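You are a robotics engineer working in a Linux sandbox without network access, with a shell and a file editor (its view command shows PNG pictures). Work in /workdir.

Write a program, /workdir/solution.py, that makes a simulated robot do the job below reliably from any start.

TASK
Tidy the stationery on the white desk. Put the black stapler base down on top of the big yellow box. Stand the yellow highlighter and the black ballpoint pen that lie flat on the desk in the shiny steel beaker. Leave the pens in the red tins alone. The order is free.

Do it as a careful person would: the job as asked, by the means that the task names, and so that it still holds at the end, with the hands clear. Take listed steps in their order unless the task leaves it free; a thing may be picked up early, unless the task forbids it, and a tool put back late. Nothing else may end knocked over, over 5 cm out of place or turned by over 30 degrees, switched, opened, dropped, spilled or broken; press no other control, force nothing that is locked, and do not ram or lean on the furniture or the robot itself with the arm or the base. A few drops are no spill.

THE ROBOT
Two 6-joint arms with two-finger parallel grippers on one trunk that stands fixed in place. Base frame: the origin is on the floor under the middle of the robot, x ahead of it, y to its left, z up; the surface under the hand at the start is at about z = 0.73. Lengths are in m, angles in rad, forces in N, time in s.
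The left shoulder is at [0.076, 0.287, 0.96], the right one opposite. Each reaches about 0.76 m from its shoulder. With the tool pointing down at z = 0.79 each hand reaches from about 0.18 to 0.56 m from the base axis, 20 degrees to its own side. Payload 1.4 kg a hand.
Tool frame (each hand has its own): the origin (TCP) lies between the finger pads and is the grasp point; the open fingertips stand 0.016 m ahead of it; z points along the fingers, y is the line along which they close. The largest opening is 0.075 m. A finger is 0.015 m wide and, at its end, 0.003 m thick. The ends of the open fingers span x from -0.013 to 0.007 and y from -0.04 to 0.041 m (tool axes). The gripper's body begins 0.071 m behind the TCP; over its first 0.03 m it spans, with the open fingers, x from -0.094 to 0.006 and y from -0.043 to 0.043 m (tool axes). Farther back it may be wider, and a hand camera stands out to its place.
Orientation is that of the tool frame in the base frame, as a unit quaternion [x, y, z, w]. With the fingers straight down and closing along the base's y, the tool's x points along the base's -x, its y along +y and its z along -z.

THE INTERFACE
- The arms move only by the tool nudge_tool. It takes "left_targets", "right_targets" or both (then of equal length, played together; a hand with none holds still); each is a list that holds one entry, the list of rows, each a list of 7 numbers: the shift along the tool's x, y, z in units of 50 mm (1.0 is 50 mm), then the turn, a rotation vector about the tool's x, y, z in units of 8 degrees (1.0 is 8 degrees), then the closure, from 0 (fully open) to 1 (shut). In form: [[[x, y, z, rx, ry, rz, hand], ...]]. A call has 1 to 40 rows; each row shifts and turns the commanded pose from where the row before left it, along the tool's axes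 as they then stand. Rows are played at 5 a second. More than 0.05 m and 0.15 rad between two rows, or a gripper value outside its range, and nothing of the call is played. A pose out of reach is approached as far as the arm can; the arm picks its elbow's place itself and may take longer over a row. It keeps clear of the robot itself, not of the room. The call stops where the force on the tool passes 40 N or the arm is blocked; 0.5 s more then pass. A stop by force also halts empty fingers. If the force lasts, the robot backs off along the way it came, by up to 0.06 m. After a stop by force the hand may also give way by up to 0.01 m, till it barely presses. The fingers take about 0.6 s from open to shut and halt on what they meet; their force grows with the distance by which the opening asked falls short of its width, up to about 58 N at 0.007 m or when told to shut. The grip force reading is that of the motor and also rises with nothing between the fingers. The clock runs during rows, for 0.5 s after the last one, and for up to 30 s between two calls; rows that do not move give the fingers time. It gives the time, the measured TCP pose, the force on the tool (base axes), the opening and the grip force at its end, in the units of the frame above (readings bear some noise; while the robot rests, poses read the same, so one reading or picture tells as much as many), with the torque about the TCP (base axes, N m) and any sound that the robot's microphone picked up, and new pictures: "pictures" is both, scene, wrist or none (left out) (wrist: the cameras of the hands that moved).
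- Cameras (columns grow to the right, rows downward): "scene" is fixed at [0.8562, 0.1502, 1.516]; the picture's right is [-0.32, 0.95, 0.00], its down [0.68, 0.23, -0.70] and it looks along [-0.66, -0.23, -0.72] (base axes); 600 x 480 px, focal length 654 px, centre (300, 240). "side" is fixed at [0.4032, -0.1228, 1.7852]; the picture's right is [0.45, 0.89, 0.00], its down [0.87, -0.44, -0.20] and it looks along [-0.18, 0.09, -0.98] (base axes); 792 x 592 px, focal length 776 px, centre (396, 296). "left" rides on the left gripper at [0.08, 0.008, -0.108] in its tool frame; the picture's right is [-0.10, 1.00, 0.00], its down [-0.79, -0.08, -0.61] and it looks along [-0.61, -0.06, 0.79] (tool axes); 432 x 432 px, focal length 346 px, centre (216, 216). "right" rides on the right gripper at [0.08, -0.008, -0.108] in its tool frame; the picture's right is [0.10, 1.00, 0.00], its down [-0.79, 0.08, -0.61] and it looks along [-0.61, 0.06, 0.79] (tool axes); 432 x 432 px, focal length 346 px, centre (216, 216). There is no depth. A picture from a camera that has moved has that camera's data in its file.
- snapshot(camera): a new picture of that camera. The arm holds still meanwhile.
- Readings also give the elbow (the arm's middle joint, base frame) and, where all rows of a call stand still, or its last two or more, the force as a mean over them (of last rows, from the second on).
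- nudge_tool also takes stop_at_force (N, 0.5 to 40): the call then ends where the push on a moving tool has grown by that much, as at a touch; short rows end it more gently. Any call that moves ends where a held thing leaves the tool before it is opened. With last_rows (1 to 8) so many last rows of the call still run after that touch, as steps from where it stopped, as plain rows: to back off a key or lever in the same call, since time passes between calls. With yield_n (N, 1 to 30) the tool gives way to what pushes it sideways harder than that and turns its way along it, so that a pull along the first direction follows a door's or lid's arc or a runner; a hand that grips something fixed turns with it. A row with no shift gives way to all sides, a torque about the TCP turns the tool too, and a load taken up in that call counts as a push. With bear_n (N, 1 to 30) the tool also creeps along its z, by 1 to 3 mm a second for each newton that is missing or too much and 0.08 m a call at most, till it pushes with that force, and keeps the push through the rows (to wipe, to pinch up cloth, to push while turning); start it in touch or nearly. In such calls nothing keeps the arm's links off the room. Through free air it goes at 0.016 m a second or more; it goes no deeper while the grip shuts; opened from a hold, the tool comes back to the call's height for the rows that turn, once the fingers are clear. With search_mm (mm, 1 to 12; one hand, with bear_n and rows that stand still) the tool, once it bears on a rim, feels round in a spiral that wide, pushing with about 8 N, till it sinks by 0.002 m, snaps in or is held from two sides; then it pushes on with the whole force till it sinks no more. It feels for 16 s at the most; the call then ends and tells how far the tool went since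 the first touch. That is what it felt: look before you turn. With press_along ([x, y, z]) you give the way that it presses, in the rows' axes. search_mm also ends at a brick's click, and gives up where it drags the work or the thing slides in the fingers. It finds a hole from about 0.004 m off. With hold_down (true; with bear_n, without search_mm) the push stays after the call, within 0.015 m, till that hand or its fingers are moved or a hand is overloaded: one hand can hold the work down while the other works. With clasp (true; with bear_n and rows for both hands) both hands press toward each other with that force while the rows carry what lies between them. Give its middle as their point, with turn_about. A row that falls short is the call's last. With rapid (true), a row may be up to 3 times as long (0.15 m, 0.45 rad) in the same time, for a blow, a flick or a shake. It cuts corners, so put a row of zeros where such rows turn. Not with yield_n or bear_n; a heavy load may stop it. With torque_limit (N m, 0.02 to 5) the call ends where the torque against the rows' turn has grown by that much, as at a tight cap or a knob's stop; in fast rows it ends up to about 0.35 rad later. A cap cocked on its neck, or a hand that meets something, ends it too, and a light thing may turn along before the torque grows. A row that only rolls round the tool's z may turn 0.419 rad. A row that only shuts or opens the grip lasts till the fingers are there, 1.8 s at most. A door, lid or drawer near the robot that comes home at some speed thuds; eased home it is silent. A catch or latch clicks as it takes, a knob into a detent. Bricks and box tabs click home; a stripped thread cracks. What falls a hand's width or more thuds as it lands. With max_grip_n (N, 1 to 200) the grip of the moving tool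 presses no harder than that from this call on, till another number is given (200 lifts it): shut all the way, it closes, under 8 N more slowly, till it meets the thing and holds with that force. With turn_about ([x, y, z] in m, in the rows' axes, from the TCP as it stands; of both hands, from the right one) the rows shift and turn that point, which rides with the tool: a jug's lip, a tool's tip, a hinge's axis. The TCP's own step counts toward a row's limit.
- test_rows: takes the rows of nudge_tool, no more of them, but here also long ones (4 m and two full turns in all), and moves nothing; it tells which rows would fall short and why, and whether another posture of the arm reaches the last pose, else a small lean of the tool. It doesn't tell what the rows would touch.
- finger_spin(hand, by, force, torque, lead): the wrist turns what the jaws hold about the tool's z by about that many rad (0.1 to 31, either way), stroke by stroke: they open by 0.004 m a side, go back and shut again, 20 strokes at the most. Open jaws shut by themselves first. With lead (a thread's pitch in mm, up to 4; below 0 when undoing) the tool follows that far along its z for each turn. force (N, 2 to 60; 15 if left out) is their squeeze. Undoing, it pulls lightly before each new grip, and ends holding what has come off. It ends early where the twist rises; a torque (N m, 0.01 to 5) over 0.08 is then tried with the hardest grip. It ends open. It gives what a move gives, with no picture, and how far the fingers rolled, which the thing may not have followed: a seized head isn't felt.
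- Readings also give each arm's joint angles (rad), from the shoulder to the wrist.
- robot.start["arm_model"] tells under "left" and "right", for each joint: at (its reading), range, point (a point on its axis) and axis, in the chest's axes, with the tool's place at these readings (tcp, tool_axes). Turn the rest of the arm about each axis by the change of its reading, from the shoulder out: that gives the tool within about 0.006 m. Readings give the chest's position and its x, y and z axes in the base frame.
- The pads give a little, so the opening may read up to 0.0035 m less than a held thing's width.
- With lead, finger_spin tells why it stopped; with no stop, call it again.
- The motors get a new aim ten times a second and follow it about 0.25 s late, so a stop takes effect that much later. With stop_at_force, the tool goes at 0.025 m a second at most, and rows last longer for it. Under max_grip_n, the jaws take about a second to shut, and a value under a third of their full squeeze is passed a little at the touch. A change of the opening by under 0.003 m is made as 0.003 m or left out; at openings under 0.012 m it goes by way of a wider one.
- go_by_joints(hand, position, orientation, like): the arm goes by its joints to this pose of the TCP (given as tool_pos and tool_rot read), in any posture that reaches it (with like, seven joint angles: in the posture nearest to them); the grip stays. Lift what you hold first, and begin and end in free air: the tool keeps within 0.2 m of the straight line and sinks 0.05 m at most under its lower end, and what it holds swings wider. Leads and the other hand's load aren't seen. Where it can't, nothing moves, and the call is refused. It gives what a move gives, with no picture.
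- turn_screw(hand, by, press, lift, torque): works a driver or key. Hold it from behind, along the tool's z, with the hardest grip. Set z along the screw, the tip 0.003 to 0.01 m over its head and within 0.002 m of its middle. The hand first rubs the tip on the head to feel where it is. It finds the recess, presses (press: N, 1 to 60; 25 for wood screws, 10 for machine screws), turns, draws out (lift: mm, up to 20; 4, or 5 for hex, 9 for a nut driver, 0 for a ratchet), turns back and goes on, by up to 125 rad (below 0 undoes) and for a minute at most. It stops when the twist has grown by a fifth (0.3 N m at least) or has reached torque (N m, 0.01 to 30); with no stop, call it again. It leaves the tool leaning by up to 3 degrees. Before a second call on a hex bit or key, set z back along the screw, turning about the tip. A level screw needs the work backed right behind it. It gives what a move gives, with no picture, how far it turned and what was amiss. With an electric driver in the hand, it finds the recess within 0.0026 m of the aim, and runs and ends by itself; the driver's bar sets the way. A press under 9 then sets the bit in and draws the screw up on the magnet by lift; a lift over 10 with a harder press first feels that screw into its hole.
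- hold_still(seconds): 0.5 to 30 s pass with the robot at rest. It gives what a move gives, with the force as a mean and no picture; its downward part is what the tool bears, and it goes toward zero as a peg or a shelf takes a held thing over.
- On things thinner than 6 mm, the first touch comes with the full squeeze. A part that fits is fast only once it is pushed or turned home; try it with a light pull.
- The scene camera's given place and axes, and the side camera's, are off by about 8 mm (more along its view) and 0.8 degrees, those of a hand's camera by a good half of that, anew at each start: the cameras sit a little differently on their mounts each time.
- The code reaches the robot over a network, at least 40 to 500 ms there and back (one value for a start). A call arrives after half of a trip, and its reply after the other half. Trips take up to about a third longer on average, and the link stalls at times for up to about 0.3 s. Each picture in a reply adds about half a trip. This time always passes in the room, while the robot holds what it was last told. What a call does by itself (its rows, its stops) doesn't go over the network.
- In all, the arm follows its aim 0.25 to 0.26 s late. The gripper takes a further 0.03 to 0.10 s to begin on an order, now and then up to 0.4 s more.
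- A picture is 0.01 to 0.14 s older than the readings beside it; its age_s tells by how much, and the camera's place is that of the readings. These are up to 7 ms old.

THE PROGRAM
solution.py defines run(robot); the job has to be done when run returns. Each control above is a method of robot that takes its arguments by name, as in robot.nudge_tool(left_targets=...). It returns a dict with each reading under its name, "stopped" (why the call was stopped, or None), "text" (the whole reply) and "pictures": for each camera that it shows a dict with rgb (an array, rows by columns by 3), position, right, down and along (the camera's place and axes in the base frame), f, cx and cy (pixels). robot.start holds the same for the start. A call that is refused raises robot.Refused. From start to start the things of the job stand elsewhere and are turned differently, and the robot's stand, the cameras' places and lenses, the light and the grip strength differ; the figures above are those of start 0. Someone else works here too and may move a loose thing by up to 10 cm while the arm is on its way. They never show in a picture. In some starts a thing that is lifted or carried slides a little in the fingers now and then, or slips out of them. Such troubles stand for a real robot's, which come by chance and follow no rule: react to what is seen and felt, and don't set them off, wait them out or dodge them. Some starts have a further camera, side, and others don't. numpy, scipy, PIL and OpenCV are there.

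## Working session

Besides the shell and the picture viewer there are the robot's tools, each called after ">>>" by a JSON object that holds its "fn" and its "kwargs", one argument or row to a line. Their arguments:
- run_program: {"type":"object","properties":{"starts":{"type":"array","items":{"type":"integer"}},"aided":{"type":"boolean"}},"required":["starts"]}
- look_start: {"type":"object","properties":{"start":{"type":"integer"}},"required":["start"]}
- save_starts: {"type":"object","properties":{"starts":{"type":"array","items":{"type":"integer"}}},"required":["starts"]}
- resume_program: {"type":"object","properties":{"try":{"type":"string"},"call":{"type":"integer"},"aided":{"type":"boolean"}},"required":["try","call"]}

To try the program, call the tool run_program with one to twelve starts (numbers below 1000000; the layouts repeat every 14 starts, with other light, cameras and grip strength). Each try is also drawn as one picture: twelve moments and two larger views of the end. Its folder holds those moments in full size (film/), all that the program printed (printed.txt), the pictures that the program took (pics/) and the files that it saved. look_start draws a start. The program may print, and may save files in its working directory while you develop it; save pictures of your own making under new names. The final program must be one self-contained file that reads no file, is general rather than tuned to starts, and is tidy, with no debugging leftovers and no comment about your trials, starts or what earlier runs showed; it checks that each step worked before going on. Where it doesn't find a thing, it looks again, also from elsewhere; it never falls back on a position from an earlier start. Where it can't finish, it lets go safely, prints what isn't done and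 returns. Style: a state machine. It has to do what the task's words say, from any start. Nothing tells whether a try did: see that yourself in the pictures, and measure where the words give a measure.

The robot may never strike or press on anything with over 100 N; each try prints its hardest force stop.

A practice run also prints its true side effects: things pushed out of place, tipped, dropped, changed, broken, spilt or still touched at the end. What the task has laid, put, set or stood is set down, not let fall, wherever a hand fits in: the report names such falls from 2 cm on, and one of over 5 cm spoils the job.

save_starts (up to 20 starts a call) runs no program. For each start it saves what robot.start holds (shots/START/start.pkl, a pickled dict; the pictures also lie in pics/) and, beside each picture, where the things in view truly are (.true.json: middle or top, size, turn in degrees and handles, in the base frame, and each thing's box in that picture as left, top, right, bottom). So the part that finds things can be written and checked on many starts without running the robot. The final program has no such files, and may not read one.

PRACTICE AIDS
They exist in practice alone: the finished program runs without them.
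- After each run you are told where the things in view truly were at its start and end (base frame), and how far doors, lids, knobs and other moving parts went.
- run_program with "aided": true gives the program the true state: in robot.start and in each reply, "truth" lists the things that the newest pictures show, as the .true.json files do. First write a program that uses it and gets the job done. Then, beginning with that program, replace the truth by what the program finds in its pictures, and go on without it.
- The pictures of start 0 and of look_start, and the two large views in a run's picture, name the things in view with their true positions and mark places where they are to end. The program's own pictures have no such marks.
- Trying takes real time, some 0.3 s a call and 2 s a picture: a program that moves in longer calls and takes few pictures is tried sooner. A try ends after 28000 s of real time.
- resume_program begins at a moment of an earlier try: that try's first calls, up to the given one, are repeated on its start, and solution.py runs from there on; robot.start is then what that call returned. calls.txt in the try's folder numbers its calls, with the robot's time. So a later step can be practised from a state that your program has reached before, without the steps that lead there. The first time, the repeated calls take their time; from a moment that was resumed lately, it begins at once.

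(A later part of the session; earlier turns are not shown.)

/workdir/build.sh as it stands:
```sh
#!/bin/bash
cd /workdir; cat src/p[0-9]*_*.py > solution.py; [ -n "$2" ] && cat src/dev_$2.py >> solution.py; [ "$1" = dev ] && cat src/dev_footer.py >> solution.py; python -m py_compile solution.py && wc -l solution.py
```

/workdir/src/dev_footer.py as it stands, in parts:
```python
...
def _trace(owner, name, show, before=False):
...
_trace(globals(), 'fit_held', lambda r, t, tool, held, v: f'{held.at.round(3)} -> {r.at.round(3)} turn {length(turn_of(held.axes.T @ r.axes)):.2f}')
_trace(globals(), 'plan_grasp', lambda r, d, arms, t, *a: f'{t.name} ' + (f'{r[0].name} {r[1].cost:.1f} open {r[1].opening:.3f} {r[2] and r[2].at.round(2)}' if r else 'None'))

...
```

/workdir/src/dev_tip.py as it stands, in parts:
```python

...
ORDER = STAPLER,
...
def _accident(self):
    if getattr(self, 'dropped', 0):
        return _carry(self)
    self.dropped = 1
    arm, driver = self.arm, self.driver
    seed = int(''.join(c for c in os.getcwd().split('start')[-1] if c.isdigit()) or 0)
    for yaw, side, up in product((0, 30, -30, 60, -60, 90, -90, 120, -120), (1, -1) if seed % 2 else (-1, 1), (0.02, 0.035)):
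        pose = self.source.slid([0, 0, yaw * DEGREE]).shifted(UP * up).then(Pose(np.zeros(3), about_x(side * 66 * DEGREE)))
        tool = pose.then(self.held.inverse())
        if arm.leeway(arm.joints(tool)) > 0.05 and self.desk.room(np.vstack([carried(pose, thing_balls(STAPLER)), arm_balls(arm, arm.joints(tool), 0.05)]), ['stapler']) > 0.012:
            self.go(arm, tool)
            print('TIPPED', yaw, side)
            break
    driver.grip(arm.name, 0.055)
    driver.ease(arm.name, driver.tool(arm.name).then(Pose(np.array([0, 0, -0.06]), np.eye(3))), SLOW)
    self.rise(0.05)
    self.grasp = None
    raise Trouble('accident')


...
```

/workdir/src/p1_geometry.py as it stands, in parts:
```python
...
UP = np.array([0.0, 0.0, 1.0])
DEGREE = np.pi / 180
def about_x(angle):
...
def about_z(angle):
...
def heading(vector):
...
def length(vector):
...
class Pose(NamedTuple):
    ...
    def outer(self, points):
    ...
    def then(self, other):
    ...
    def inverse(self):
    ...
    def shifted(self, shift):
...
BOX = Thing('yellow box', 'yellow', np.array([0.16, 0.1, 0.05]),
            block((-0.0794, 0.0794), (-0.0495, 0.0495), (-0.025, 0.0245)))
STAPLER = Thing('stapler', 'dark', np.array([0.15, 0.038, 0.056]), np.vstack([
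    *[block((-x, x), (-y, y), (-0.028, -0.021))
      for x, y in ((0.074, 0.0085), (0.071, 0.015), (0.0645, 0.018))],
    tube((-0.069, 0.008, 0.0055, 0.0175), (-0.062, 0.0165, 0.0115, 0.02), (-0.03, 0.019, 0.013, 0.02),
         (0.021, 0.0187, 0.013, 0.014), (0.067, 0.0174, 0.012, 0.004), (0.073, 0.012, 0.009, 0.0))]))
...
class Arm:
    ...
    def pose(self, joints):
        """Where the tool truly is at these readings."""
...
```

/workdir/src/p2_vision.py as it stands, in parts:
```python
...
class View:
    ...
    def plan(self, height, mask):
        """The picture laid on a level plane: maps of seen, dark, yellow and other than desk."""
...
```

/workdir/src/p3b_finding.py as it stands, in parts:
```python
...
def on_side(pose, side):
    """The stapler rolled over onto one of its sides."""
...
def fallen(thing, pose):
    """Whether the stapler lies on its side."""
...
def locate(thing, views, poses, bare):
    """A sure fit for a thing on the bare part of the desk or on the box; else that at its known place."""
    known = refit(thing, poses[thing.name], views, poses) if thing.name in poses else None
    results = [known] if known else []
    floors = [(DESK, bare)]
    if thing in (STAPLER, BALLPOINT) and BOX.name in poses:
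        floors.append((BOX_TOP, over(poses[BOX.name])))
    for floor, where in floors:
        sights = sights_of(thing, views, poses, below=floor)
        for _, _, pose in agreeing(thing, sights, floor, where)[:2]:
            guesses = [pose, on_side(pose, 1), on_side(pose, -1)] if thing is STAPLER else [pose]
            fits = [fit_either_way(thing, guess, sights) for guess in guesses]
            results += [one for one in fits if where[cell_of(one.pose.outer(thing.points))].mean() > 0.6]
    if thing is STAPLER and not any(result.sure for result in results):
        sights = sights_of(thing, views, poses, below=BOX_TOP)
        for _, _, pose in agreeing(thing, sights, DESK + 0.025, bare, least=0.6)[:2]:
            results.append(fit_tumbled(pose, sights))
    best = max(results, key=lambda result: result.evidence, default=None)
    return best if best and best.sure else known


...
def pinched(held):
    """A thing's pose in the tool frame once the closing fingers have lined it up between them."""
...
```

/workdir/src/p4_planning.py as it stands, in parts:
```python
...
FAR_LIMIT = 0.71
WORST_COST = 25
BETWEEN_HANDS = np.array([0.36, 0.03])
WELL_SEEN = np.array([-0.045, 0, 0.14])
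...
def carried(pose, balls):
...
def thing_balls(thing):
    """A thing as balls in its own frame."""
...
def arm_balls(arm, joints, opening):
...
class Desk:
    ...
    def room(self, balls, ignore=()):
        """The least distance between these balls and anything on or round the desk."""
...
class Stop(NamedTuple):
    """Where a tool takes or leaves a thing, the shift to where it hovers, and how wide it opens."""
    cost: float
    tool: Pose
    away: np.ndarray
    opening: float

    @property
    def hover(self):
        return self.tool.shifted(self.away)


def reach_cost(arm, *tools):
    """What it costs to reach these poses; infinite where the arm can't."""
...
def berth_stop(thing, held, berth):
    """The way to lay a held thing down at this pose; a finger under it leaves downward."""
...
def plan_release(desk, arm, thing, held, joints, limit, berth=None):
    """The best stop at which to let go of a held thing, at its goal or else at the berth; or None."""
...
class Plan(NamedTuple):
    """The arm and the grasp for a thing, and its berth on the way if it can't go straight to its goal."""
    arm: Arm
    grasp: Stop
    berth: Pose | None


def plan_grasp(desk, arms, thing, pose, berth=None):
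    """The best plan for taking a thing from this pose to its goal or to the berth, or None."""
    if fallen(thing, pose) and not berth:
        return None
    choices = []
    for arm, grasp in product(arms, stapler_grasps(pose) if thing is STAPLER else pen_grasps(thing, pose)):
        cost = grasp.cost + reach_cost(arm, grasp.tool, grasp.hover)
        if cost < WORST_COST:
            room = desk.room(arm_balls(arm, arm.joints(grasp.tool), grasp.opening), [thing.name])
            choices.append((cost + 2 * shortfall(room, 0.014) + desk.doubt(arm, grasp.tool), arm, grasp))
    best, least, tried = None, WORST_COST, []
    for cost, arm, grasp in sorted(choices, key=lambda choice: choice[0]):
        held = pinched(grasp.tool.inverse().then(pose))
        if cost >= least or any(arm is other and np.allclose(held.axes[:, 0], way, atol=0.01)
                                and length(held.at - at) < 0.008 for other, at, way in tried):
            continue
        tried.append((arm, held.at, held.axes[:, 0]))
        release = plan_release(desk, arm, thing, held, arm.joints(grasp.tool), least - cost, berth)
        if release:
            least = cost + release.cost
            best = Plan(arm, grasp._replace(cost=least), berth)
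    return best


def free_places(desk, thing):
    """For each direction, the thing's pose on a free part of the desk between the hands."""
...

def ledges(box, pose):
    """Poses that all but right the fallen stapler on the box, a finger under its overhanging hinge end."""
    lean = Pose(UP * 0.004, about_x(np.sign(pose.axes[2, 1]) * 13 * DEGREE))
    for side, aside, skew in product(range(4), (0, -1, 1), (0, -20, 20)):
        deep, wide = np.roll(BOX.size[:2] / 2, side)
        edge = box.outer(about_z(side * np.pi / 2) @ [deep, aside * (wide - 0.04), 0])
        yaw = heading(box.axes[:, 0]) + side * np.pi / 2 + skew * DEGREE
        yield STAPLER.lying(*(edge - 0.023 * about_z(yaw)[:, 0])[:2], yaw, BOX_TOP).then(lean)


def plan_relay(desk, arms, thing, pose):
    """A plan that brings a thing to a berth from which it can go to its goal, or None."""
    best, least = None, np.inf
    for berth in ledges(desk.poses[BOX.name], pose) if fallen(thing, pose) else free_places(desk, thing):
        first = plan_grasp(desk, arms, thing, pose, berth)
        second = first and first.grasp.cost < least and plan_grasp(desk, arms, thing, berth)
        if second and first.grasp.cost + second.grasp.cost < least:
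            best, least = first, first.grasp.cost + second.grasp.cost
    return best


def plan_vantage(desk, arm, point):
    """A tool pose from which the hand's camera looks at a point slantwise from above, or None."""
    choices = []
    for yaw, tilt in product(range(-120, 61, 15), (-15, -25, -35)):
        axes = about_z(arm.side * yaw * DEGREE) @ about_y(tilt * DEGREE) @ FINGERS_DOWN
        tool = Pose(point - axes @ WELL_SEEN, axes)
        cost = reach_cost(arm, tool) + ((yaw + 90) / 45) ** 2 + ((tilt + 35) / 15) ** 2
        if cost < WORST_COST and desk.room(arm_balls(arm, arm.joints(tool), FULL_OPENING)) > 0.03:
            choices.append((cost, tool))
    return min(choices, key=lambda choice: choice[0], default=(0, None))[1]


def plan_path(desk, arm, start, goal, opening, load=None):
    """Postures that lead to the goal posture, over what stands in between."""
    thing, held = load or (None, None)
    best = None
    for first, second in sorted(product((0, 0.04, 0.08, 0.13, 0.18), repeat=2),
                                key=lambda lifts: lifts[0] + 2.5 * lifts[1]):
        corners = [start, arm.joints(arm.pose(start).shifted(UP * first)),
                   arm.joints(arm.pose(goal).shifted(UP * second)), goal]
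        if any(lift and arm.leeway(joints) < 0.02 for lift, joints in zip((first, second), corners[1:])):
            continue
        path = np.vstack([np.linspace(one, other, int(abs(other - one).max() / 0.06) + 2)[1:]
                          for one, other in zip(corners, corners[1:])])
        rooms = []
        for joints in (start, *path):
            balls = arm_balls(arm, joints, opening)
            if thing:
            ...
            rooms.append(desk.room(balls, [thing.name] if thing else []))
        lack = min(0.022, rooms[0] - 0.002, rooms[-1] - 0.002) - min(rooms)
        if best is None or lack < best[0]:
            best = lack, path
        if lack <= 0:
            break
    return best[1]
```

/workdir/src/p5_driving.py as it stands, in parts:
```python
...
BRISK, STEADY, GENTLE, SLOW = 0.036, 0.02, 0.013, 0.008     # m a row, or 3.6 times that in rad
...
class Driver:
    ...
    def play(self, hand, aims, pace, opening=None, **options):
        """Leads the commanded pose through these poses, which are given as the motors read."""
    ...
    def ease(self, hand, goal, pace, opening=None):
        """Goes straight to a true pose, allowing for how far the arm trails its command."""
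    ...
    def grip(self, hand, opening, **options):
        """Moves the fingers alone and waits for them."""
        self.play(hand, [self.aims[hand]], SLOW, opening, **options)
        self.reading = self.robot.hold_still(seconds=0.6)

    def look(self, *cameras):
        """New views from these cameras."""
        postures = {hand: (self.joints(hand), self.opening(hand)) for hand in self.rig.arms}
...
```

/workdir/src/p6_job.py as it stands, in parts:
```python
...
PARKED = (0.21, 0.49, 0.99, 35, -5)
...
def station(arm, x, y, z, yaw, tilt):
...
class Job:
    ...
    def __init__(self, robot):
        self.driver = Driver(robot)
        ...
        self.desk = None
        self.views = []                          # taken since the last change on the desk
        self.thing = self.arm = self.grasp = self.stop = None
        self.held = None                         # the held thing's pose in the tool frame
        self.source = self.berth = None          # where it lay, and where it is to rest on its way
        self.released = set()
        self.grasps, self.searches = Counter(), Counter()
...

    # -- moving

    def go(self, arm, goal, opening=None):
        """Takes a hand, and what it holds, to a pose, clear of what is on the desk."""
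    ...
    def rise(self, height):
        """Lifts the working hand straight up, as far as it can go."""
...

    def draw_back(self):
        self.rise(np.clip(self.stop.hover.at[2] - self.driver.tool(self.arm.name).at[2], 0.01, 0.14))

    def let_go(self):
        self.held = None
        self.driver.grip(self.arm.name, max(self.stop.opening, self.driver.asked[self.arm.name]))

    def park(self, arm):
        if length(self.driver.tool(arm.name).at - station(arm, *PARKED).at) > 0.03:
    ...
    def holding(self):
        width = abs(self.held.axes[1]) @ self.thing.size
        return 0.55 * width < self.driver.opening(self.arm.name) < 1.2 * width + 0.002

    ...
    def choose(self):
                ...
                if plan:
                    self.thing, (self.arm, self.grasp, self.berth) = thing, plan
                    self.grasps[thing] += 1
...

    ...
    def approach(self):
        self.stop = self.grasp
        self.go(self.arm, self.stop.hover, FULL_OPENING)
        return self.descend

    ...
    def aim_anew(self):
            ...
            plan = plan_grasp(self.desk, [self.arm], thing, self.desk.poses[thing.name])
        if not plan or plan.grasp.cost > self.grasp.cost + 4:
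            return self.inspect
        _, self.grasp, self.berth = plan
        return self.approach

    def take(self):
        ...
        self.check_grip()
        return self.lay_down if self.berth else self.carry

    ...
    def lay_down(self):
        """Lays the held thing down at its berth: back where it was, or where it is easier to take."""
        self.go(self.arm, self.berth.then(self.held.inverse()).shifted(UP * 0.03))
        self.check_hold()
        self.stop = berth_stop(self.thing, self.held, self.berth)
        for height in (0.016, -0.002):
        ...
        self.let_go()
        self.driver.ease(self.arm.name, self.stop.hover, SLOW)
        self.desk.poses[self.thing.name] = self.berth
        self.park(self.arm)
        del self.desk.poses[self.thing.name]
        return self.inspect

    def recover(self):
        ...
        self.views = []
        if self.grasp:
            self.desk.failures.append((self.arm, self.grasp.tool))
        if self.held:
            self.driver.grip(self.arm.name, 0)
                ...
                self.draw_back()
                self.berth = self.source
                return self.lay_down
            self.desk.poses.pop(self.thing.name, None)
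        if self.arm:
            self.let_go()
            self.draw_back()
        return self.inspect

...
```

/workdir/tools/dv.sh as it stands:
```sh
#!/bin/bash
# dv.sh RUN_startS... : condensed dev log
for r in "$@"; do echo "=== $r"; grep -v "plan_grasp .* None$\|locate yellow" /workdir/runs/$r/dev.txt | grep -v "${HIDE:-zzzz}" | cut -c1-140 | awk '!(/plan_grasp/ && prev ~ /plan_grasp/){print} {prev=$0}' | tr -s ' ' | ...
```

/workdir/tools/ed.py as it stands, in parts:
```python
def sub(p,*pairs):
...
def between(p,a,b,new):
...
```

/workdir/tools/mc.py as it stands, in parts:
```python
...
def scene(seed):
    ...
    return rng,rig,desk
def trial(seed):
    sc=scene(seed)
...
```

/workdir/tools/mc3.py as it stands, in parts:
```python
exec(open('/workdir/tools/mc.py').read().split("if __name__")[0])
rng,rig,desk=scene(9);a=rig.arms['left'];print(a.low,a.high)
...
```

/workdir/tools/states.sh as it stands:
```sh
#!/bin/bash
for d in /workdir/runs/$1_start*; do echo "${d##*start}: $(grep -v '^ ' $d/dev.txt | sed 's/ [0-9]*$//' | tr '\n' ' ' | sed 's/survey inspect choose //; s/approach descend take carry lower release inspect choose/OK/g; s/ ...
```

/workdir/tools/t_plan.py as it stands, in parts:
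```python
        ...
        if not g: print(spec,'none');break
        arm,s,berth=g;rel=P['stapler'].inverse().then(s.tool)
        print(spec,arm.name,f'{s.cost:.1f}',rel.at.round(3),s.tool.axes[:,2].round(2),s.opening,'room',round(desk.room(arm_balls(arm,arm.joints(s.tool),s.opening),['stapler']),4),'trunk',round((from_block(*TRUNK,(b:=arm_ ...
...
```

```bash
cd /workdir && tools/states.sh 017; python tools/stap.py 017_start9 | tail -n +5 | cut -c1-100; python - <<'E'
import pickle,numpy as np
st,L=pickle.load(open('runs/017_start12/rec.pkl','rb'));last=None
for i,(n,kw,r) in enumerate(L):
    t={x['name']:x for x in r.get('truth',[])}.get('steel beaker')
    if t and (t['centre'],t['tilt'])!=last: last=t['centre'],t['tilt'];print(i,n,list(kw)[:1],r.get('left_tool_pos'),r.get('right_tool_pos'),last)
E
HIDE="highl\|ballp" tools/dv.sh 017_start12 | sed -n 6,22p | cut -c1-260
```

```text
12: adt carry TIPPED 0 -1 Trouble: accident. recover inspect choose adt lay_down Trouble: the right hand was stopped: out of reach. recover inspect choose adt lay_down inspect choose OK finish 
3: adt carry TIPPED 30 -1 Trouble: accident. recover inspect choose adt lay_down inspect choose OK finish 
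6: adt carry TIPPED 90 Trouble: accident. recover inspect choose finish Not done: the stapler is not seen on the yellow box. 
9: adt carry TIPPED 0 Trouble: accident. recover inspect choose moved moved OK search inspect choose approach descend Trouble: the stapler is no longer there. recover inspect choose adt lay_down inspect choose OK finish 
52 nudg l [0.411, 0.011, 0.78] 0.034 60.3 [0.439, 0.026, 0.761] -96.0 65 
53 nudg l [0.412, 0.011, 0.782] 0.055 0.8 [0.439, 0.027, 0.753] -96.0 68 
55 nudg l [0.361, 0.009, 0.811] 0.055 0.0 [0.427, 0.028, 0.749] -97.0 91 
94 nudg l [0.406, 0.021, 0.755] 0.047 59.6 [0.418, 0.026, 0.749] -91.0 92 
96 nudg l [0.4, 0.027, 0.778] 0.047 59.9 [0.412, 0.032, 0.77] -91.0 90 
97 nudg l [0.349, 0.188, 0.833] 0.047 59.4 [0.361, 0.201, 0.829] -1.0 92 
101 nudg l [0.351, 0.191, 0.826] 0.047 59.7 [0.362, 0.204, 0.822] 0.0 91 
102 nudg l [0.354, 0.189, 0.814] 0.047 59.9 [0.365, 0.203, 0.81] 0.0 91 
106 nudg l [0.353, 0.189, 0.814] 0.075 0.0 [0.361, 0.207, 0.799] -6.0 91 
179 nudg l [0.4, 0.191, 0.802] 0.05 23.0 [0.361, 0.209, 0.799] -6.0 91 
180 hold l [0.401, 0.191, 0.801] 0.05 23.0 [0.362, 0.209, 0.799] -6.0 91 
181 nudg l [0.402, 0.191, 0.826] 0.05 22.8 [0.363, 0.209, 0.821] -6.0 91 
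182 nudg l [0.385, 0.27, 0.849] 0.05 22.5 [0.386, 0.226, 0.83] 66.0 15 
186 nudg l [0.382, 0.269, 0.836] 0.05 22.7 [0.382, 0.224, 0.818] 66.0 15 
187 nudg l [0.385, 0.27, 0.821] 0.05 22.5 [0.386, 0.225, 0.804] 65.0 14 
188 nudg l [0.384, 0.269, 0.823] 0.074 0.4 [0.382, 0.226, 0.796] 66.0 1 
190 nudg l [0.339, 0.311, 0.802] 0.074 0.1 [0.38, 0.228, 0.796] 68.0 0 
209 nudg l [0.376, 0.233, 0.84] 0.034 60.1 [0.374, 0.228, 0.823] 68.0 1 
210 nudg l [0.347, 0.188, 0.837] 0.034 60.2 [0.343, 0.195, 0.819] -2.0 4 
214 nudg l [0.35, 0.188, 0.832] 0.034 60.1 [0.345, 0.195, 0.813] -3.0 6 
215 nudg l [0.353, 0.188, 0.82] 0.034 60.3 [0.348, 0.195, 0.803] -3.0 6 
219 nudg l [0.35, 0.189, 0.817] 0.075 0.0 [0.348, 0.195, 0.796] -3.0 0 
0 nudge_tool ['left_targets'] [0.2054, 0.4891, 0.9882] [0.3941, -0.299, 0.8842] ([0.453, -0.032, 0.785], 0)
91 nudge_tool ['right_targets'] [0.2112, 0.4901, 0.9882] [0.2148, -0.4735, 0.9993] ([0.493, -0.114, 0.763], 85)
descend 37| stapler [ 0.303 -0.01 0.758] up 1.00 1.35 0.91| sink [ 3. -3. 2.] 2| stapler [ 0.303 -0.011 0.758] up 1.00 1.08 0.87| sink [-0. -0. 1.] 1| sink [-1. 0. -1.] -1| stapler [ 0.304 -0.011 0.758] up 1.00 0.89 0.83
take 49
carry 52
TIPPED 0 -1
Trouble: accident.
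recover 57
inspect 62| stapler [0.298 0.008 0.749] up 0.00 1.82 0.82| beaker [ 0.451 -0.034 0.785] up 1.00 1.82 0.86
choose 65| plan_grasp stapler right 19.5 open 0.075 [0.4 0.28 0.81]
approach 65
descend 66| stapler [0.297 0.007 0.749] up 0.00 0.60 0.73| sink [-1. -1. 0.] 0| stapler [0.295 0.009 0.749] up 0.00 0.57 0.70| sink [4. 3. 2.] 2| sink [-0. -1. -1.] -1| stapler [0.301 0.008 0.749] up 0.00 0.10 0.66
take 78
lay_down 81| fit_held [ 0.041 0. -0.017] -> [ 0.039 -0. -0.014] turn 0.08| sink [ -2. -3. -10.] -22| sink [-1. -1. 0.] -11
Trouble: the right hand was stopped: out of reach.
recover 88
inspect 91| stapler [0.375 0.111 0.749] up 0.00 2.00 0.79| beaker [ 0.451 -0.034 0.785] up 1.00 2.00 0.00
choose 94| plan_grasp stapler left 0.3 open 0.075 [0.4 0.28 0.81]
approach 94
```

```bash
cd /workdir && python - <<'E'
import pickle,numpy as np,re
from scipy.spatial.transform import Rotation as R
st,L=pickle.load(open('runs/017_start12/rec.pkl','rb'))
for i in range(81,93):
    n,kw,r=L[i];t={x['name']:x for x in r.get('truth',[])}.get('stapler',{});hh='right'
    if n=='snapshot': continue
    A=R.from_quat(r[hh+'_tool_rot']).as_matrix()
    print(i,n[:4],[len(v[0]) for k,v in kw.items() if 'targ' in k],np.round(r[hh+'_tool_pos'],3),'z',A[:,2].round(2),r[hh+'_width'],r['right_joint angles'],t.get('centre'),t.get('yaw'),t.get('tilt'),re.findall(r'\(row[^)]*\)',r['text']))
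print(st['arm_model']['right']['range'])
E
grep "plan_grasp stapler right" runs/017_start12/dev.txt | head -8; grep "locate stapler" runs/017_start9/dev.txt | sed -n 5,14p; python tools/recm.py 017_start12 scene,side 2 0.7 83 84
```

```text
81 nudg [30] [0.426 0.202 0.815] z [ 0.9   0.32 -0.29] 0.0493 [1.054, 1.023, 0.0, 1.689, -0.764, 2.246, 1.581] [0.391, 0.229, 0.81] -33.0 20 []
85 nudg [6] [0.422 0.204 0.812] z [ 0.94  0.25 -0.22] 0.0493 [1.093, 1.089, 0.0, 1.655, -0.852, 2.375, 1.613] [0.391, 0.234, 0.807] -39.0 16 []
86 nudg [4] [0.423 0.206 0.804] z [ 0.95  0.26 -0.2 ] 0.0491 [1.093, 1.136, 0.0, 1.634, -0.911, 2.377, 1.63] [0.392, 0.236, 0.801] -39.0 13 []
87 nudg [2] [0.424 0.206 0.803] z [ 0.95  0.26 -0.2 ] 0.074 [1.091, 1.136, 0.0, 1.635, -0.904, 2.375, 1.63] [0.389, 0.233, 0.796] -41.0 0 ["(row 1: the arm can't take that pose from this posture; short by 0.0 m and 0.07 rad)"]
88 nudg [2] [0.424 0.206 0.803] z [ 0.95  0.26 -0.2 ] 0.074 [1.091, 1.136, 0.0, 1.635, -0.904, 2.375, 1.63] [0.389, 0.233, 0.796] -41.0 0 []
89 hold [] [0.424 0.206 0.803] z [ 0.95  0.26 -0.2 ] 0.074 [1.091, 1.136, 0.0, 1.635, -0.904, 2.375, 1.63] [0.389, 0.233, 0.796] -41.0 0 []
90 nudg [2] [0.424 0.206 0.808] z [ 0.94  0.25 -0.22] 0.0742 [1.091, 1.103, 0.0, 1.634, -0.838, 2.375, 1.63] [0.389, 0.234, 0.797] -41.0 2 []
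91 nudg [29] [ 0.215 -0.474  0.999] z [ 0.04 -0.01 -1.  ] 0.074 [-0.815, -0.014, 0.0, 1.758, 1.368, 1.55, -0.222] [0.373, 0.123, 0.749] 16.0 91 []
[[-2.58309, 3.01942], [-1.53589, 2.05949], [0.0, 0.0], [0.03491, 3.05433], [-1.53589, 1.53589], [0.03491, 3.10669], [-2.05949, 2.05949]]
  plan_grasp stapler right 19.5 open 0.075 [0.4  0.28 0.81]
  plan_grasp stapler right 17.0 open 0.075 [0.4  0.25 0.81]
  plan_grasp stapler right 6.2 open 0.075 [0.39 0.24 0.81]
  locate stapler [0.415 0.029 0.749] up 0.00 2.00 0.74
  locate stapler [0.417 0.026 0.76 ] up 0.82 1.38 0.70
  locate stapler [0.417 0.026 0.76 ] up 0.82 1.36 0.66
  locate stapler [0.414 0.036 0.751] up 0.96 1.53 0.70
  locate stapler [0.414 0.036 0.751] up 0.96 1.51 0.73
  locate stapler [0.415 0.035 0.751] up 0.96 1.49 0.67
  locate stapler [0.415 0.036 0.751] up 0.96 1.43 0.66
  locate stapler [0.414 0.036 0.751] up 0.96 1.46 0.57
  locate stapler None
  locate stapler [0.36  0.195 0.799] up 0.00 8.88 0.62
2
```

View /workdir/view/a.png

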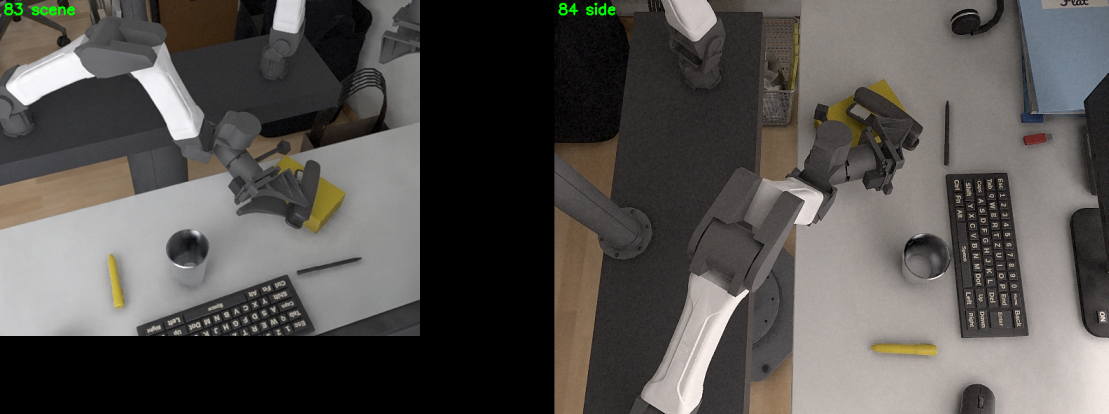

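```bash
cd /workdir && python - <<'E'
exec(open('tools/ed.py').read())
sub('p3b_finding.py',('if thing is STAPLER and not any(result.sure for result in results):','if thing is STAPLER and len(views) > 5 and not any(result.sure for result in results):'))
between('p4_planning.py','def plan_relay','def plan_vantage','''def plan_relay(desk, arms, thing, pose, further=True):
    """A plan that brings a thing to a berth from which it can go on to its goal, or None."""
    berths = list(free_places(desk, thing)) if further else []
    if fallen(thing, pose):
        side = np.sign(pose.axes[2, 1])
        berths = [*ledges(desk.poses[BOX.name], side), *(on_side(place, side) for place in berths)]
    best, least = None, np.inf
    for berth in berths:
        first = plan_grasp(desk, arms, thing, pose, berth)
        if first and first.cost + RELAY_COST * fallen(thing, berth) < least:
            rest = (plan_relay(desk, arms, thing, berth, further=False) if fallen(thing, berth)
                    else plan_grasp(desk, arms, thing, berth))
            if rest and first.cost + rest.cost < least:
                best, least = first, first.cost + rest.cost
    return best and best._replace(cost=least + RELAY_COST)


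''')
sub('p4_planning.py',
('WORST_COST = 25\n','WORST_COST, RELAY_COST = 25, 3\n'),
('''    arm: Arm
    grasp: Stop
''','''    cost: float
    arm: Arm
    grasp: Stop
'''),
('best = Plan(arm, grasp._replace(cost=least), berth)','best = Plan(least, arm, grasp, berth)'),
('def ledges(box, pose):','def ledges(box, side):'),
('''about_x(np.sign(pose.axes[2, 1]) * 13 * DEGREE))
    for side, aside, skew in product(range(4), (0, -1, 1), (0, -20, 20)):
        deep, wide = np.roll(BOX.size[:2] / 2, side)
        edge = box.outer(about_z(side * np.pi / 2) @ [deep, aside * (wide - 0.04), 0])
        yaw = heading(box.axes[:, 0]) + side * np.pi / 2 + skew * DEGREE
''','''about_x(side * 13 * DEGREE))
    for quarter, aside, skew in product(range(4), (0, -1, 1), (0, -20, 20)):
        deep, wide = np.roll(BOX.size[:2] / 2, quarter)
        edge = box.outer(about_z(quarter * np.pi / 2) @ [deep, aside * (wide - 0.04), 0])
        yaw = heading(box.axes[:, 0]) + quarter * np.pi / 2 + skew * DEGREE
'''),
('''        rooms = []
        for joints in (start, *path):
''','''        rooms, places = [], np.array([arm.pose(joints).at for joints in (start, *path)])
        for joints in (start, *path):
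'''),
('''        lack = min(0.022, rooms[0] - 0.002, rooms[-1] - 0.002) - min(rooms)
        if best is None or lack < best[0]:
            best = lack, path
        if lack <= 0:
''','''        near_ends = [rooms[end] - 0.002 + 0.15 * length(places - places[end]) for end in (0, -1)]
        lack = np.max(np.minimum(0.022, np.minimum(*near_ends)) - rooms)
        cost = max(lack, 0) + 0.01 * (first + second)
        if best is None or cost < best[0]:
            best = cost, path
        if lack <= 0:
'''))
sub('p5_driving.py',
('''        self.play(hand, [self.aims[hand]], SLOW, opening, **options)
        self.reading''','''        try:
            self.play(hand, [self.aims[hand]], SLOW, opening, **options)
        except Trouble:                          # once more, from where the hand has come to rest
            self.play(hand, [self.aims[hand]], SLOW, opening, **options)
        self.reading'''))
sub('p6_job.py',
('''    def draw_back(self):
        self.rise(np.clip(self.stop.hover.at[2] - self.driver.tool(self.arm.name).at[2], 0.01, 0.14))
''','''    def draw_back(self):
        """Takes the working hand up from its stop or, if a finger is under the thing, out sideways."""
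        tool = self.driver.tool(self.arm.name)
        if self.stop.away[2] < 0 and not self.held:
            self.driver.ease(self.arm.name, tool.shifted(self.stop.away), SLOW)
        else:
            self.rise(np.clip(self.stop.hover.at[2] - tool.at[2], 0.01, 0.14))
'''),
('''        self.driver.ease(self.arm.name, self.stop.hover, SLOW)
        self.desk.poses[self.thing.name] = self.berth
''','''        self.desk.poses[self.thing.name] = self.berth
        self.draw_back()
'''),
('< 1.2 * width + 0.002','< 1.1 * width + 0.002'),
('self.thing = self.arm = self.grasp = self.stop = None','self.thing = self.plan = self.stop = None'),
('''        self.source = self.berth = None          # where it lay, and where it is to rest on its way
''','''        self.source = None                       # where it lay
'''),
('''    # -- moving
''','''    @property
    def arm(self):
        return self.plan.arm

    # -- moving
'''),
('self.thing, (self.arm, self.grasp, self.berth) = thing, plan','self.thing, self.plan = thing, plan'),
('self.stop = self.grasp\n','self.stop = self.plan.grasp\n'),
('''        if not plan or plan.grasp.cost > self.grasp.cost + 4:
            return self.inspect
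        _, self.grasp, self.berth = plan
''','''        if not plan or plan.cost > self.plan.cost + 4:
            return self.inspect
        self.plan = plan
'''),
('return self.lay_down if self.berth else','return self.lay_down if self.plan.berth else'),
('''        self.go(self.arm, self.berth.then(self.held.inverse()).shifted(UP * 0.03))
''','''        berth = self.plan.berth
        self.go(self.arm, berth.then(self.held.inverse()).shifted(UP * 0.03))
'''),
('berth_stop(self.thing, self.held, self.berth)','berth_stop(self.thing, self.held, berth)'),
('self.desk.poses[self.thing.name] = self.berth','self.desk.poses[self.thing.name] = berth'),
('''        if self.grasp:
            self.desk.failures.append((self.arm, self.grasp.tool))
''','''        if self.plan:
            self.desk.failures.append((self.arm, self.plan.grasp.tool))
'''),
('''                self.berth = self.source
                return self.lay_down''','''                self.plan = self.plan._replace(berth=self.source)
                return self.lay_down'''),
('''        if self.arm:
            self.let_go()
            self.draw_back()
        return self.inspect''','''        if self.stop:
            self.let_go()
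            self.draw_back()
        return self.inspect'''),
('''            self.berth = self.source
            with''','''            self.plan = self.plan._replace(berth=self.source)
            with'''),
('''        if self.arm:
            with suppress''','''        if self.stop:
            with suppress'''))
sub('dev_footer.py',("""f'{r[0].name} {r[1].cost:.1f} open {r[1].opening:.3f} {r[2] and r[2].at.round(2)}' if r else 'None'))""","""f'{r.arm.name} {r.cost:.1f} open {r.grasp.opening:.3f} {r.berth and r.berth.at.round(2)}' if r else 'None'))"""),
("_trace(globals(), 'plan_grasp', lambda r, d, arms, t, *a: f'{t.name} ' + (","_trace(Job, 'choose', lambda s, job: (r := job.plan) and f'{job.thing.name} ' + ("))
sub('dev_tip.py',('    self.grasp = None\n',''))
E
sed -i 's/arm,s,berth=g;/_,arm,s,berth=g;s=s._replace(cost=g.cost);/' tools/mc.py tools/t_plan.py; ./build.sh; grep -n "self.berth\|self.grasp\b" src/p6_job.py; python tools/t_plan.py 017_start6:62:65 017_start12:62:65 012_start0:73:76 012_start7:64:102
```

```text
1599 solution.py
017_start6:62:65 left 9.2 [ 0.045  0.008 -0.004] [-0.33  0.08 -0.94] 0.075 room 0.0101 trunk 0.022 [0.36 0.03 0.75] 48s
017_start6:62:65 left 13.2 [ 0.045  0.008 -0.004] [-0.33  0.08 -0.94] 0.075 room 0.0101 trunk 0.022 [0.36 0.03 0.75] 54s
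017_start6:62:65 right 13.5 [ 0.045  0.008 -0.004] [-0.33  0.08 -0.94] 0.075 room 0.0125 trunk 0.022 [0.32 0.03 0.75] 46s
017_start12:62:65 right 9.4 [ 0.045 -0.008 -0.004] [ 0.5   0.06 -0.87] 0.075 room 0.0181 trunk 0.02 [0.39 0.24 0.81] 28s
017_start12:62:65 left 9.6 [ 0.045 -0.008 -0.004] [ 0.5   0.06 -0.87] 0.075 room 0.0181 trunk 0.02 [0.39 0.24 0.81] 36s
017_start12:62:65 left 9.6 [ 0.045 -0.008 -0.004] [ 0.17  0.02 -0.98] 0.075 room 0.024 trunk 0.065 [0.36 0.03 0.75] 38s
012_start0:73:76 right 9.7 [ 0.045 -0.008 -0.004] [-0.16  0.07 -0.98] 0.075 room 0.0023 trunk 0.002 [0.42 0.21 0.81] 45s
012_start0:73:76 left 9.8 [ 0.045 -0.008 -0.004] [-0.16  0.07 -0.98] 0.075 room 0.0067 trunk 0.007 [0.34 0.06 0.75] 50s
012_start0:73:76 right 9.8 [ 0.045 -0.008 -0.004] [-0.16  0.07 -0.98] 0.075 room 0.0067 trunk 0.007 [0.34 0.06 0.75] 55s
012_start7:64:102 left 15.6 [ 0.045 -0.008 -0.004] [ 0.  0. -1.] 0.075 room -0.0003 trunk 0.017 [0.36 0.03 0.75] 27s
012_start7:64:102 left 19.6 [ 0.045 -0.008 -0.004] [ 0.  0. -1.] 0.075 room -0.0003 trunk 0.017 [0.36 0.03 0.75] 30s
012_start7:64:102 left 23.4 [ 0.045 -0.008 -0.004] [-0.17 -0.03 -0.98] 0.075 room -0.0006 trunk 0.037 [0.36 0.03 0.75] 33s
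```

```bash
cd /workdir && cat > tools/t_path.py <<'E'
exec(open('/workdir/tools/mc.py').read().split("def trial")[0])
src=open('/workdir/tools/src_v10/p4_planning.py').read();exec(src[src.index('def plan_path'):].replace('def plan_path','def old_path'))
def info(desk,arm,path,opening,load):
    th,held=load or (None,None);R=[];H=[]
    for j in path:
        b=arm_balls(arm,j,opening)
        if th: b=np.vstack([b,carried(arm.pose(j).then(held),thing_balls(th))])
        R.append(desk.room(b,[th.name] if th else []));H.append(arm.pose(j).at[2])
    return min(R[2:-2] or R),max(H)
def trial(seed):
    sc=scene(seed);out=[]
    if not sc: return out
    rng,rig,desk=sc;P=desk.poses
    for th in ORDER:
        g=plan_grasp(desk,rig.arms.values(),th,P[th.name])
        if not g: continue
        _,arm,s,_=g;held=pinched(s.tool.inverse().then(P[th.name]));r=plan_release(desk,arm,th,held,arm.joints(s.tool),99)
        park=arm.joints(station(arm,*PARKED));up=arm.joints(s.tool.shifted(UP*0.04))
        for kind,a,b,o,load in(('appr',park,arm.joints(s.hover),0.075,None),('carry',up,arm.joints(r.hover),th.size[1],(th,held))):
            out.append((th.name[:4]+kind,*info(desk,arm,old_path(desk,arm,a,b,o,load),o,load),*info(desk,arm,plan_path(desk,arm,a,b,o,load),o,load)))
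        P[th.name]=r.tool.then(held)
    return out
from multiprocessing import Pool
R=sum(Pool(2).map(trial,range(40),1),[])
for k in sorted({r[0] for r in R}):
    A=np.array([r[1:] for r in R if r[0]==k]);print(k,len(A),'room old/new',np.percentile(A[:,0],[0,10]).round(3),np.percentile(A[:,2],[0,10]).round(3),'height',np.percentile(A[:,1],[50,90]).round(3),np.percentile(A[:,3],[50,90]).round(3),'changed',(abs(A[:,1]-A[:,3])>0.005).sum())
E
python tools/t_path.py
```

```text
ballappr 40 room old/new [0.002 0.04 ] [0.002 0.04 ] height [0.99 0.99] [0.99 0.99] changed 0
ballcarry 40 room old/new [-0.006 -0.   ] [-0.006 -0.   ] height [1.027 1.034] [1.027 1.038] changed 4
highappr 40 room old/new [0.004 0.039] [0.002 0.039] height [0.99 0.99] [0.99 0.99] changed 0
highcarry 40 room old/new [-0.009  0.021] [-0.009  0.022] height [1.002 1.005] [1.002 1.005] changed 0
stapappr 40 room old/new [0.008 0.038] [0.019 0.038] height [0.99 0.99] [0.99 0.99] changed 1
stapcarry 40 room old/new [-0.01   0.025] [-0.01   0.023] height [0.843 0.849] [0.843 0.849] changed 1
```

```bash
cd /workdir && ./build.sh dev tip
```

```text
1683 solution.py
```

>>> {"fn": "run_program", "kwargs": {
  "starts": [6,12,9,0],
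  "aided": true
}}

```text
start 6: the program ran to its end; ended at 356 s after 199 calls; force stops 0; side effects: none; picture: runs/018_start6/film.png
truly, at the start (base frame, m): stapler middle [0.291, -0.051, 0.746], turned 77.0 degrees; photo paper box middle [0.321, 0.302, 0.755], turned 75.0 degrees; highlighter middle [0.318, -0.304, 0.739], turned -172.0 degrees; steel beaker middle [0.448, -0.052, 0.785], turned 31.0 degrees; ballpoint pen middle [0.571, 0.235, 0.735], turned 137.0 degrees; stapler arm middle [0.291, -0.05, 0.771], turned to -0.0 degrees (shut 0.0, open 9.0); keyboard ctrl key middle [0.534, 0.128, 0.743], slid to -0.0 (shut 0.0, open 0.003); keyboard fn key middle [0.535, 0.099, 0.743], slid to -0.0 (shut 0.0, open 0.003); keyboard alt key middle [0.536, 0.07, 0.743], slid to -0.0 (shut 0.0, open 0.003); keyboard left key middle [0.541, -0.088, 0.743], slid to -0.0 (shut 0.0, open 0.003); keyboard right key middle [0.542, -0.126, 0.743], slid to -0.0 (shut 0.0, open 0.003); keyboard space key middle [0.538, -0.006, 0.743], slid to -0.0 (shut 0.0, open 0.003); keyboard shift key middle [0.555, 0.119, 0.743], slid to -0.0 (shut 0.0, open 0.003); keyboard y key middle [0.556, 0.085, 0.743], slid to -0.0 (shut 0.0, open 0.003); keyboard x key middle [0.557, 0.066, 0.743], slid to -0.0 (shut 0.0, open 0.003); keyboard c key middle [0.557, 0.047, 0.743], slid to -0.0 (shut 0.0, open 0.003)
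truly, at the end (base frame, m): stapler middle [0.333, 0.363, 0.796], turned 59.0 degrees; photo paper box middle [0.321, 0.302, 0.755], turned 75.0 degrees; highlighter middle [0.318, -0.304, 0.739], turned -172.0 degrees; steel beaker middle [0.448, -0.052, 0.785], turned 31.0 degrees; ballpoint pen middle [0.571, 0.235, 0.735], turned 137.0 degrees; stapler arm middle [0.333, 0.364, 0.821], turned to -0.0 degrees (shut 0.0, open 9.0); headset middle [0.599, 0.548, 0.759], turned -82.0 degrees; document folder middle [0.4, -0.548, 0.747], turned -88.0 degrees; document folder middle [0.4, -0.548, 0.74], turned -90.0 degrees; document folder middle [0.4, -0.548, 0.733], turned -91.0 degrees; keyboard ctrl key middle [0.534, 0.128, 0.743], slid to -0.0 (shut 0.0, open 0.003); notebook middle [0.34, 0.788, 0.736], turned -90.0 degrees; sticky note pad middle [0.5, -0.55, 0.755], turned -65.0 degrees; keyboard shift key middle [0.555, 0.119, 0.743], slid to -0.0 (shut 0.0, open 0.003); keyboard fn key middle [0.535, 0.099, 0.743], slid to -0.0 (shut 0.0, open 0.003); keyboard caps key middle [0.576, 0.125, 0.743], slid to -0.0 (shut 0.0, open 0.003)
truly, parts that move: stapler arm turns from 0 (shut) to 9 (open) degrees: -0 at the start, -0 to 2 on the way, -0 at the end; keyboard ctrl key slides from 0 (shut) to 3 (open) mm: -0 at the start, -0 to -0 on the way, -0 at the end; keyboard fn key slides from 0 (shut) to 3 (open) mm: -0 at the start, -0 to -0 on the way, -0 at the end; keyboard alt key slides from 0 (shut) to 3 (open) mm: -0 at the start, -0 to -0 on the way, -0 at the end; keyboard left key slides from 0 (shut) to 3 (open) mm: -0 at the start, -0 to -0 on the way, -0 at the end; keyboard right key slides from 0 (shut) to 3 (open) mm: -0 at the start, -0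 to -0 on the way, -0 at the end; keyboard space key slides from 0 (shut) to 3 (open) mm: -0 at the start, -0 to -0 on the way, -0 at the end; keyboard shift key slides from 0 (shut) to 3 (open) mm: -0 at the start, -0 to -0 on the way, -0 at the end

start 12: the program ran to its end; ended at 256 s after 165 calls; force stops 0; side effects: none; picture: runs/018_start12/film.png
truly, at the start (base frame, m): stapler middle [0.305, -0.008, 0.746], turned -2.0 degrees; photo paper box middle [0.351, 0.248, 0.755], turned 31.0 degrees; highlighter middle [0.422, -0.176, 0.739], turned -2.0 degrees; steel beaker middle [0.453, -0.032, 0.785], turned 178.0 degrees; ballpoint pen middle [0.523, 0.243, 0.735], turned -94.0 degrees; computer mouse middle [0.54, -0.29, 0.749], turned -10.0 degrees; keyboard right key middle [0.542, -0.126, 0.743], slid to -0.0 (shut 0.0, open 0.003); keyboard down key middle [0.563, -0.125, 0.743], slid to -0.0 (shut 0.0, open 0.003); document folder middle [0.4, -0.548, 0.747], turned -88.0 degrees; document folder middle [0.4, -0.548, 0.74], turned -89.0 degrees; document folder middle [0.4, -0.548, 0.733], turned -91.0 degrees; keyboard left key middle [0.541, -0.088, 0.743], slid to -0.0 (shut 0.0, open 0.003); enter key middle [0.595, -0.124, 0.743], slid to -0.0 (shut 0.0, open 0.003); keyboard up key middle [0.562, -0.087, 0.743], slid to -0.0 (shut 0.0, open 0.003); keyboard del key middle [0.583, -0.086, 0.743], slid to -0.0 (shut 0.0, open 0.003); glue bottle middle [0.68, -0.385, 0.784], turned -90.0 degrees
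truly, at the end (base frame, m): stapler middle [0.353, 0.25, 0.796], turned 32.0 degrees; photo paper box middle [0.351, 0.248, 0.755], turned 31.0 degrees; highlighter middle [0.422, -0.176, 0.739], turned -2.0 degrees; steel beaker middle [0.453, -0.032, 0.785], turned 178.0 degrees; ballpoint pen middle [0.523, 0.243, 0.735], turned -94.0 degrees; document folder middle [0.4, -0.548, 0.747], turned -88.0 degrees; stapler arm middle [0.355, 0.25, 0.821], turned to -0.0 degrees (shut 0.0, open 9.0); document folder middle [0.4, -0.548, 0.74], turned -89.0 degrees; document folder middle [0.4, -0.548, 0.733], turned -91.0 degrees; sticky note pad middle [0.5, -0.55, 0.755], turned -65.0 degrees; headset middle [0.599, 0.548, 0.759], turned -82.0 degrees
truly, parts that move: keyboard right key slides from 0 (shut) to 3 (open) mm: -0 at the start, -0 to -0 on the way, -0 at the end; keyboard down key slides from 0 (shut) to 3 (open) mm: -0 at the start, -0 to -0 on the way, -0 at the end; keyboard left key slides from 0 (shut) to 3 (open) mm: -0 at the start, -0 to -0 on the way, -0 at the end; enter key slides from 0 (shut) to 3 (open) mm: -0 at the start, -0 to -0 on the way, -0 at the end; keyboard up key slides from 0 (shut) to 3 (open) mm: -0 at the start, -0 to -0 on the way, -0 at the end; keyboard del key slides from 0 (shut) to 3 (open) mm: -0 at the start, -0 to -0 on the way, -0 at the end; keyboard ctrl key slides from 0 (shut) to 3 (open) mm: -0 at the start, -0 to -0 on the way, -0 at the end; keyboard shift key slides from 0 (shut) to 3 (open) mm: -0 at the start, -0 to -0 on the way, -0 at the end

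start 9: the program ran to its end; ended at 218 s after 126 calls; force stops 0; side effects: none; picture: runs/018_start9/film.png
truly, at the start (base frame, m): stapler middle [0.433, 0.023, 0.746], turned -94.0 degrees; photo paper box middle [0.351, 0.195, 0.755], turned 176.0 degrees; highlighter middle [0.407, -0.29, 0.739], turned 44.0 degrees; steel beaker middle [0.427, -0.158, 0.785], turned -28.0 degrees; ballpoint pen middle [0.562, 0.228, 0.735], turned 20.0 degrees; stapler arm middle [0.433, 0.022, 0.771], turned to -0.0 degrees (shut 0.0, open 9.0); keyboard ctrl key middle [0.584, 0.128, 0.743], slid to -0.0 (shut 0.0, open 0.003); keyboard fn key middle [0.585, 0.099, 0.743], slid to -0.0 (shut 0.0, open 0.003); keyboard alt key middle [0.586, 0.07, 0.743], slid to -0.0 (shut 0.0, open 0.003); keyboard shift key middle [0.605, 0.119, 0.743], slid to -0.0 (shut 0.0, open 0.003); keyboard y key middle [0.606, 0.085, 0.743], slid to -0.0 (shut 0.0, open 0.003)
truly, at the end (base frame, m): stapler middle [0.354, 0.193, 0.796], turned -3.0 degrees; photo paper box middle [0.351, 0.195, 0.755], turned 176.0 degrees; highlighter middle [0.407, -0.29, 0.739], turned 44.0 degrees; steel beaker middle [0.427, -0.158, 0.785], turned -28.0 degrees; ballpoint pen middle [0.562, 0.228, 0.735], turned 20.0 degrees; document folder middle [0.45, -0.548, 0.747], turned -88.0 degrees; document folder middle [0.45, -0.548, 0.74], turned -90.0 degrees; document folder middle [0.45, -0.548, 0.733], turned -91.0 degrees; stapler arm middle [0.355, 0.193, 0.821], turned to -0.0 degrees (shut 0.0, open 9.0); thick envelope middle [0.4, 0.765, 0.744], turned -93.0 degrees; sticky note pad middle [0.55, -0.55, 0.755], turned -65.0 degrees; notebook middle [0.39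, 0.788, 0.736], turned -90.0 degrees
truly, parts that move: stapler arm turns from 0 (shut) to 9 (open) degrees: -0 at the start, -0 to 0.2 on the way, -0 at the end; keyboard ctrl key slides from 0 (shut) to 3 (open) mm: -0 at the start, -0 to -0 on the way, -0 at the end; keyboard fn key slides from 0 (shut) to 3 (open) mm: -0 at the start, -0 to -0 on the way, -0 at the end; keyboard alt key slides from 0 (shut) to 3 (open) mm: -0 at the start, -0 to -0 on the way, -0 at the end; keyboard shift key slides from 0 (shut) to 3 (open) mm: -0 at the start, -0 to -0 on the way, -0 at the end; keyboard y key slides from 0 (shut) to 3 (open) mm: -0 at the start, -0 to -0 on the way, -0 at the end; keyboard caps key slides from 0 (shut) to 3 (open) mm: -0 at the start, -0 to -0 on the way, -0 at the end; keyboard tab key slides from 0 (shut) to 3 (open) mm: -0 at the start, -0 to -0 on the way, -0 at the end

start 0: the program ran to its end; ended at 280 s after 179 calls; force stops 0; side effects: none; picture: runs/018_start0/film.png
truly, at the start (base frame, m): stapler middle [0.267, 0.055, 0.746], turned 68.0 degrees; photo paper box middle [0.361, 0.226, 0.755], turned -1.0 degrees; highlighter middle [0.36, -0.322, 0.739], turned -72.0 degrees; steel beaker middle [0.433, -0.055, 0.785], turned -66.0 degrees; ballpoint pen middle [0.434, 0.087, 0.735], turned 71.0 degrees; stapler arm middle [0.268, 0.056, 0.771], turned to -0.0 degrees (shut 0.0, open 9.0); keyboard ctrl key middle [0.534, 0.128, 0.743], slid to -0.0 (shut 0.0, open 0.003); keyboard fn key middle [0.535, 0.099, 0.743], slid to -0.0 (shut 0.0, open 0.003); keyboard alt key middle [0.536, 0.07, 0.743], slid to -0.0 (shut 0.0, open 0.003); keyboard right key middle [0.542, -0.126, 0.743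], slid to -0.0 (shut 0.0, open 0.003); keyboard left key middle [0.541, -0.088, 0.743], slid to -0.0 (shut 0.0, open 0.003); keyboard shift key middle [0.555, 0.119, 0.743], slid to -0.0 (shut 0.0, open 0.003); keyboard y key middle [0.556, 0.085, 0.743], slid to -0.0 (shut 0.0, open 0.003); keyboard space key middle [0.538, -0.006, 0.743], slid to -0.0 (shut 0.0, open 0.003); keyboard x key middle [0.557, 0.066, 0.743], slid to -0.0 (shut 0.0, open 0.003); keyboard down key middle [0.563, -0.126, 0.743], slid to -0.0 (shut 0.0, open 0.003)
truly, at the end (base frame, m): stapler middle [0.365, 0.226, 0.796], turned 178.0 degrees; photo paper box middle [0.362, 0.226, 0.755], turned -2.0 degrees; highlighter middle [0.36, -0.322, 0.739], turned -72.0 degrees; steel beaker middle [0.433, -0.055, 0.785], turned -66.0 degrees; ballpoint pen middle [0.434, 0.087, 0.735], turned 71.0 degrees; document folder middle [0.4, -0.548, 0.747], turned -88.0 degrees; document folder middle [0.4, -0.548, 0.74], turned -90.0 degrees; document folder middle [0.4, -0.548, 0.733], turned -91.0 degrees; stapler arm middle [0.364, 0.226, 0.821], turned to -0.0 degrees (shut 0.0, open 9.0); sticky note pad middle [0.5, -0.55, 0.755], turned -65.0 degrees; computer mouse middle [0.54, -0.29, 0.749], turned -10.0 degrees
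truly, parts that move: stapler arm turns from 0 (shut) to 9 (open) degrees: -0 at the start, -0 to -0 on the way, -0 at the end; keyboard ctrl key slides from 0 (shut) to 3 (open) mm: -0 at the start, -0 to -0 on the way, -0 at the end; keyboard fn key slides from 0 (shut) to 3 (open) mm: -0 at the start, -0 to -0 on the way, -0 at the end; keyboard alt key slides from 0 (shut) to 3 (open) mm: -0 at the start, -0 to -0 on the way, -0 at the end; keyboard right key slides from 0 (shut) to 3 (open) mm: -0 at the start, -0 to -0 on the way, -0 at the end; keyboard left key slides from 0 (shut) to 3 (open) mm: -0 at the start, -0 to -0 on the way, -0 at the end; keyboard shift key slides from 0 (shut) to 3 (open) mm: -0 at the start, -0 to -0 on the way, -0 at the end; keyboard y key slides from 0 (shut) to 3 (open) mm: -0 at the start, -0 to -0 on the way, -0 at the end
```

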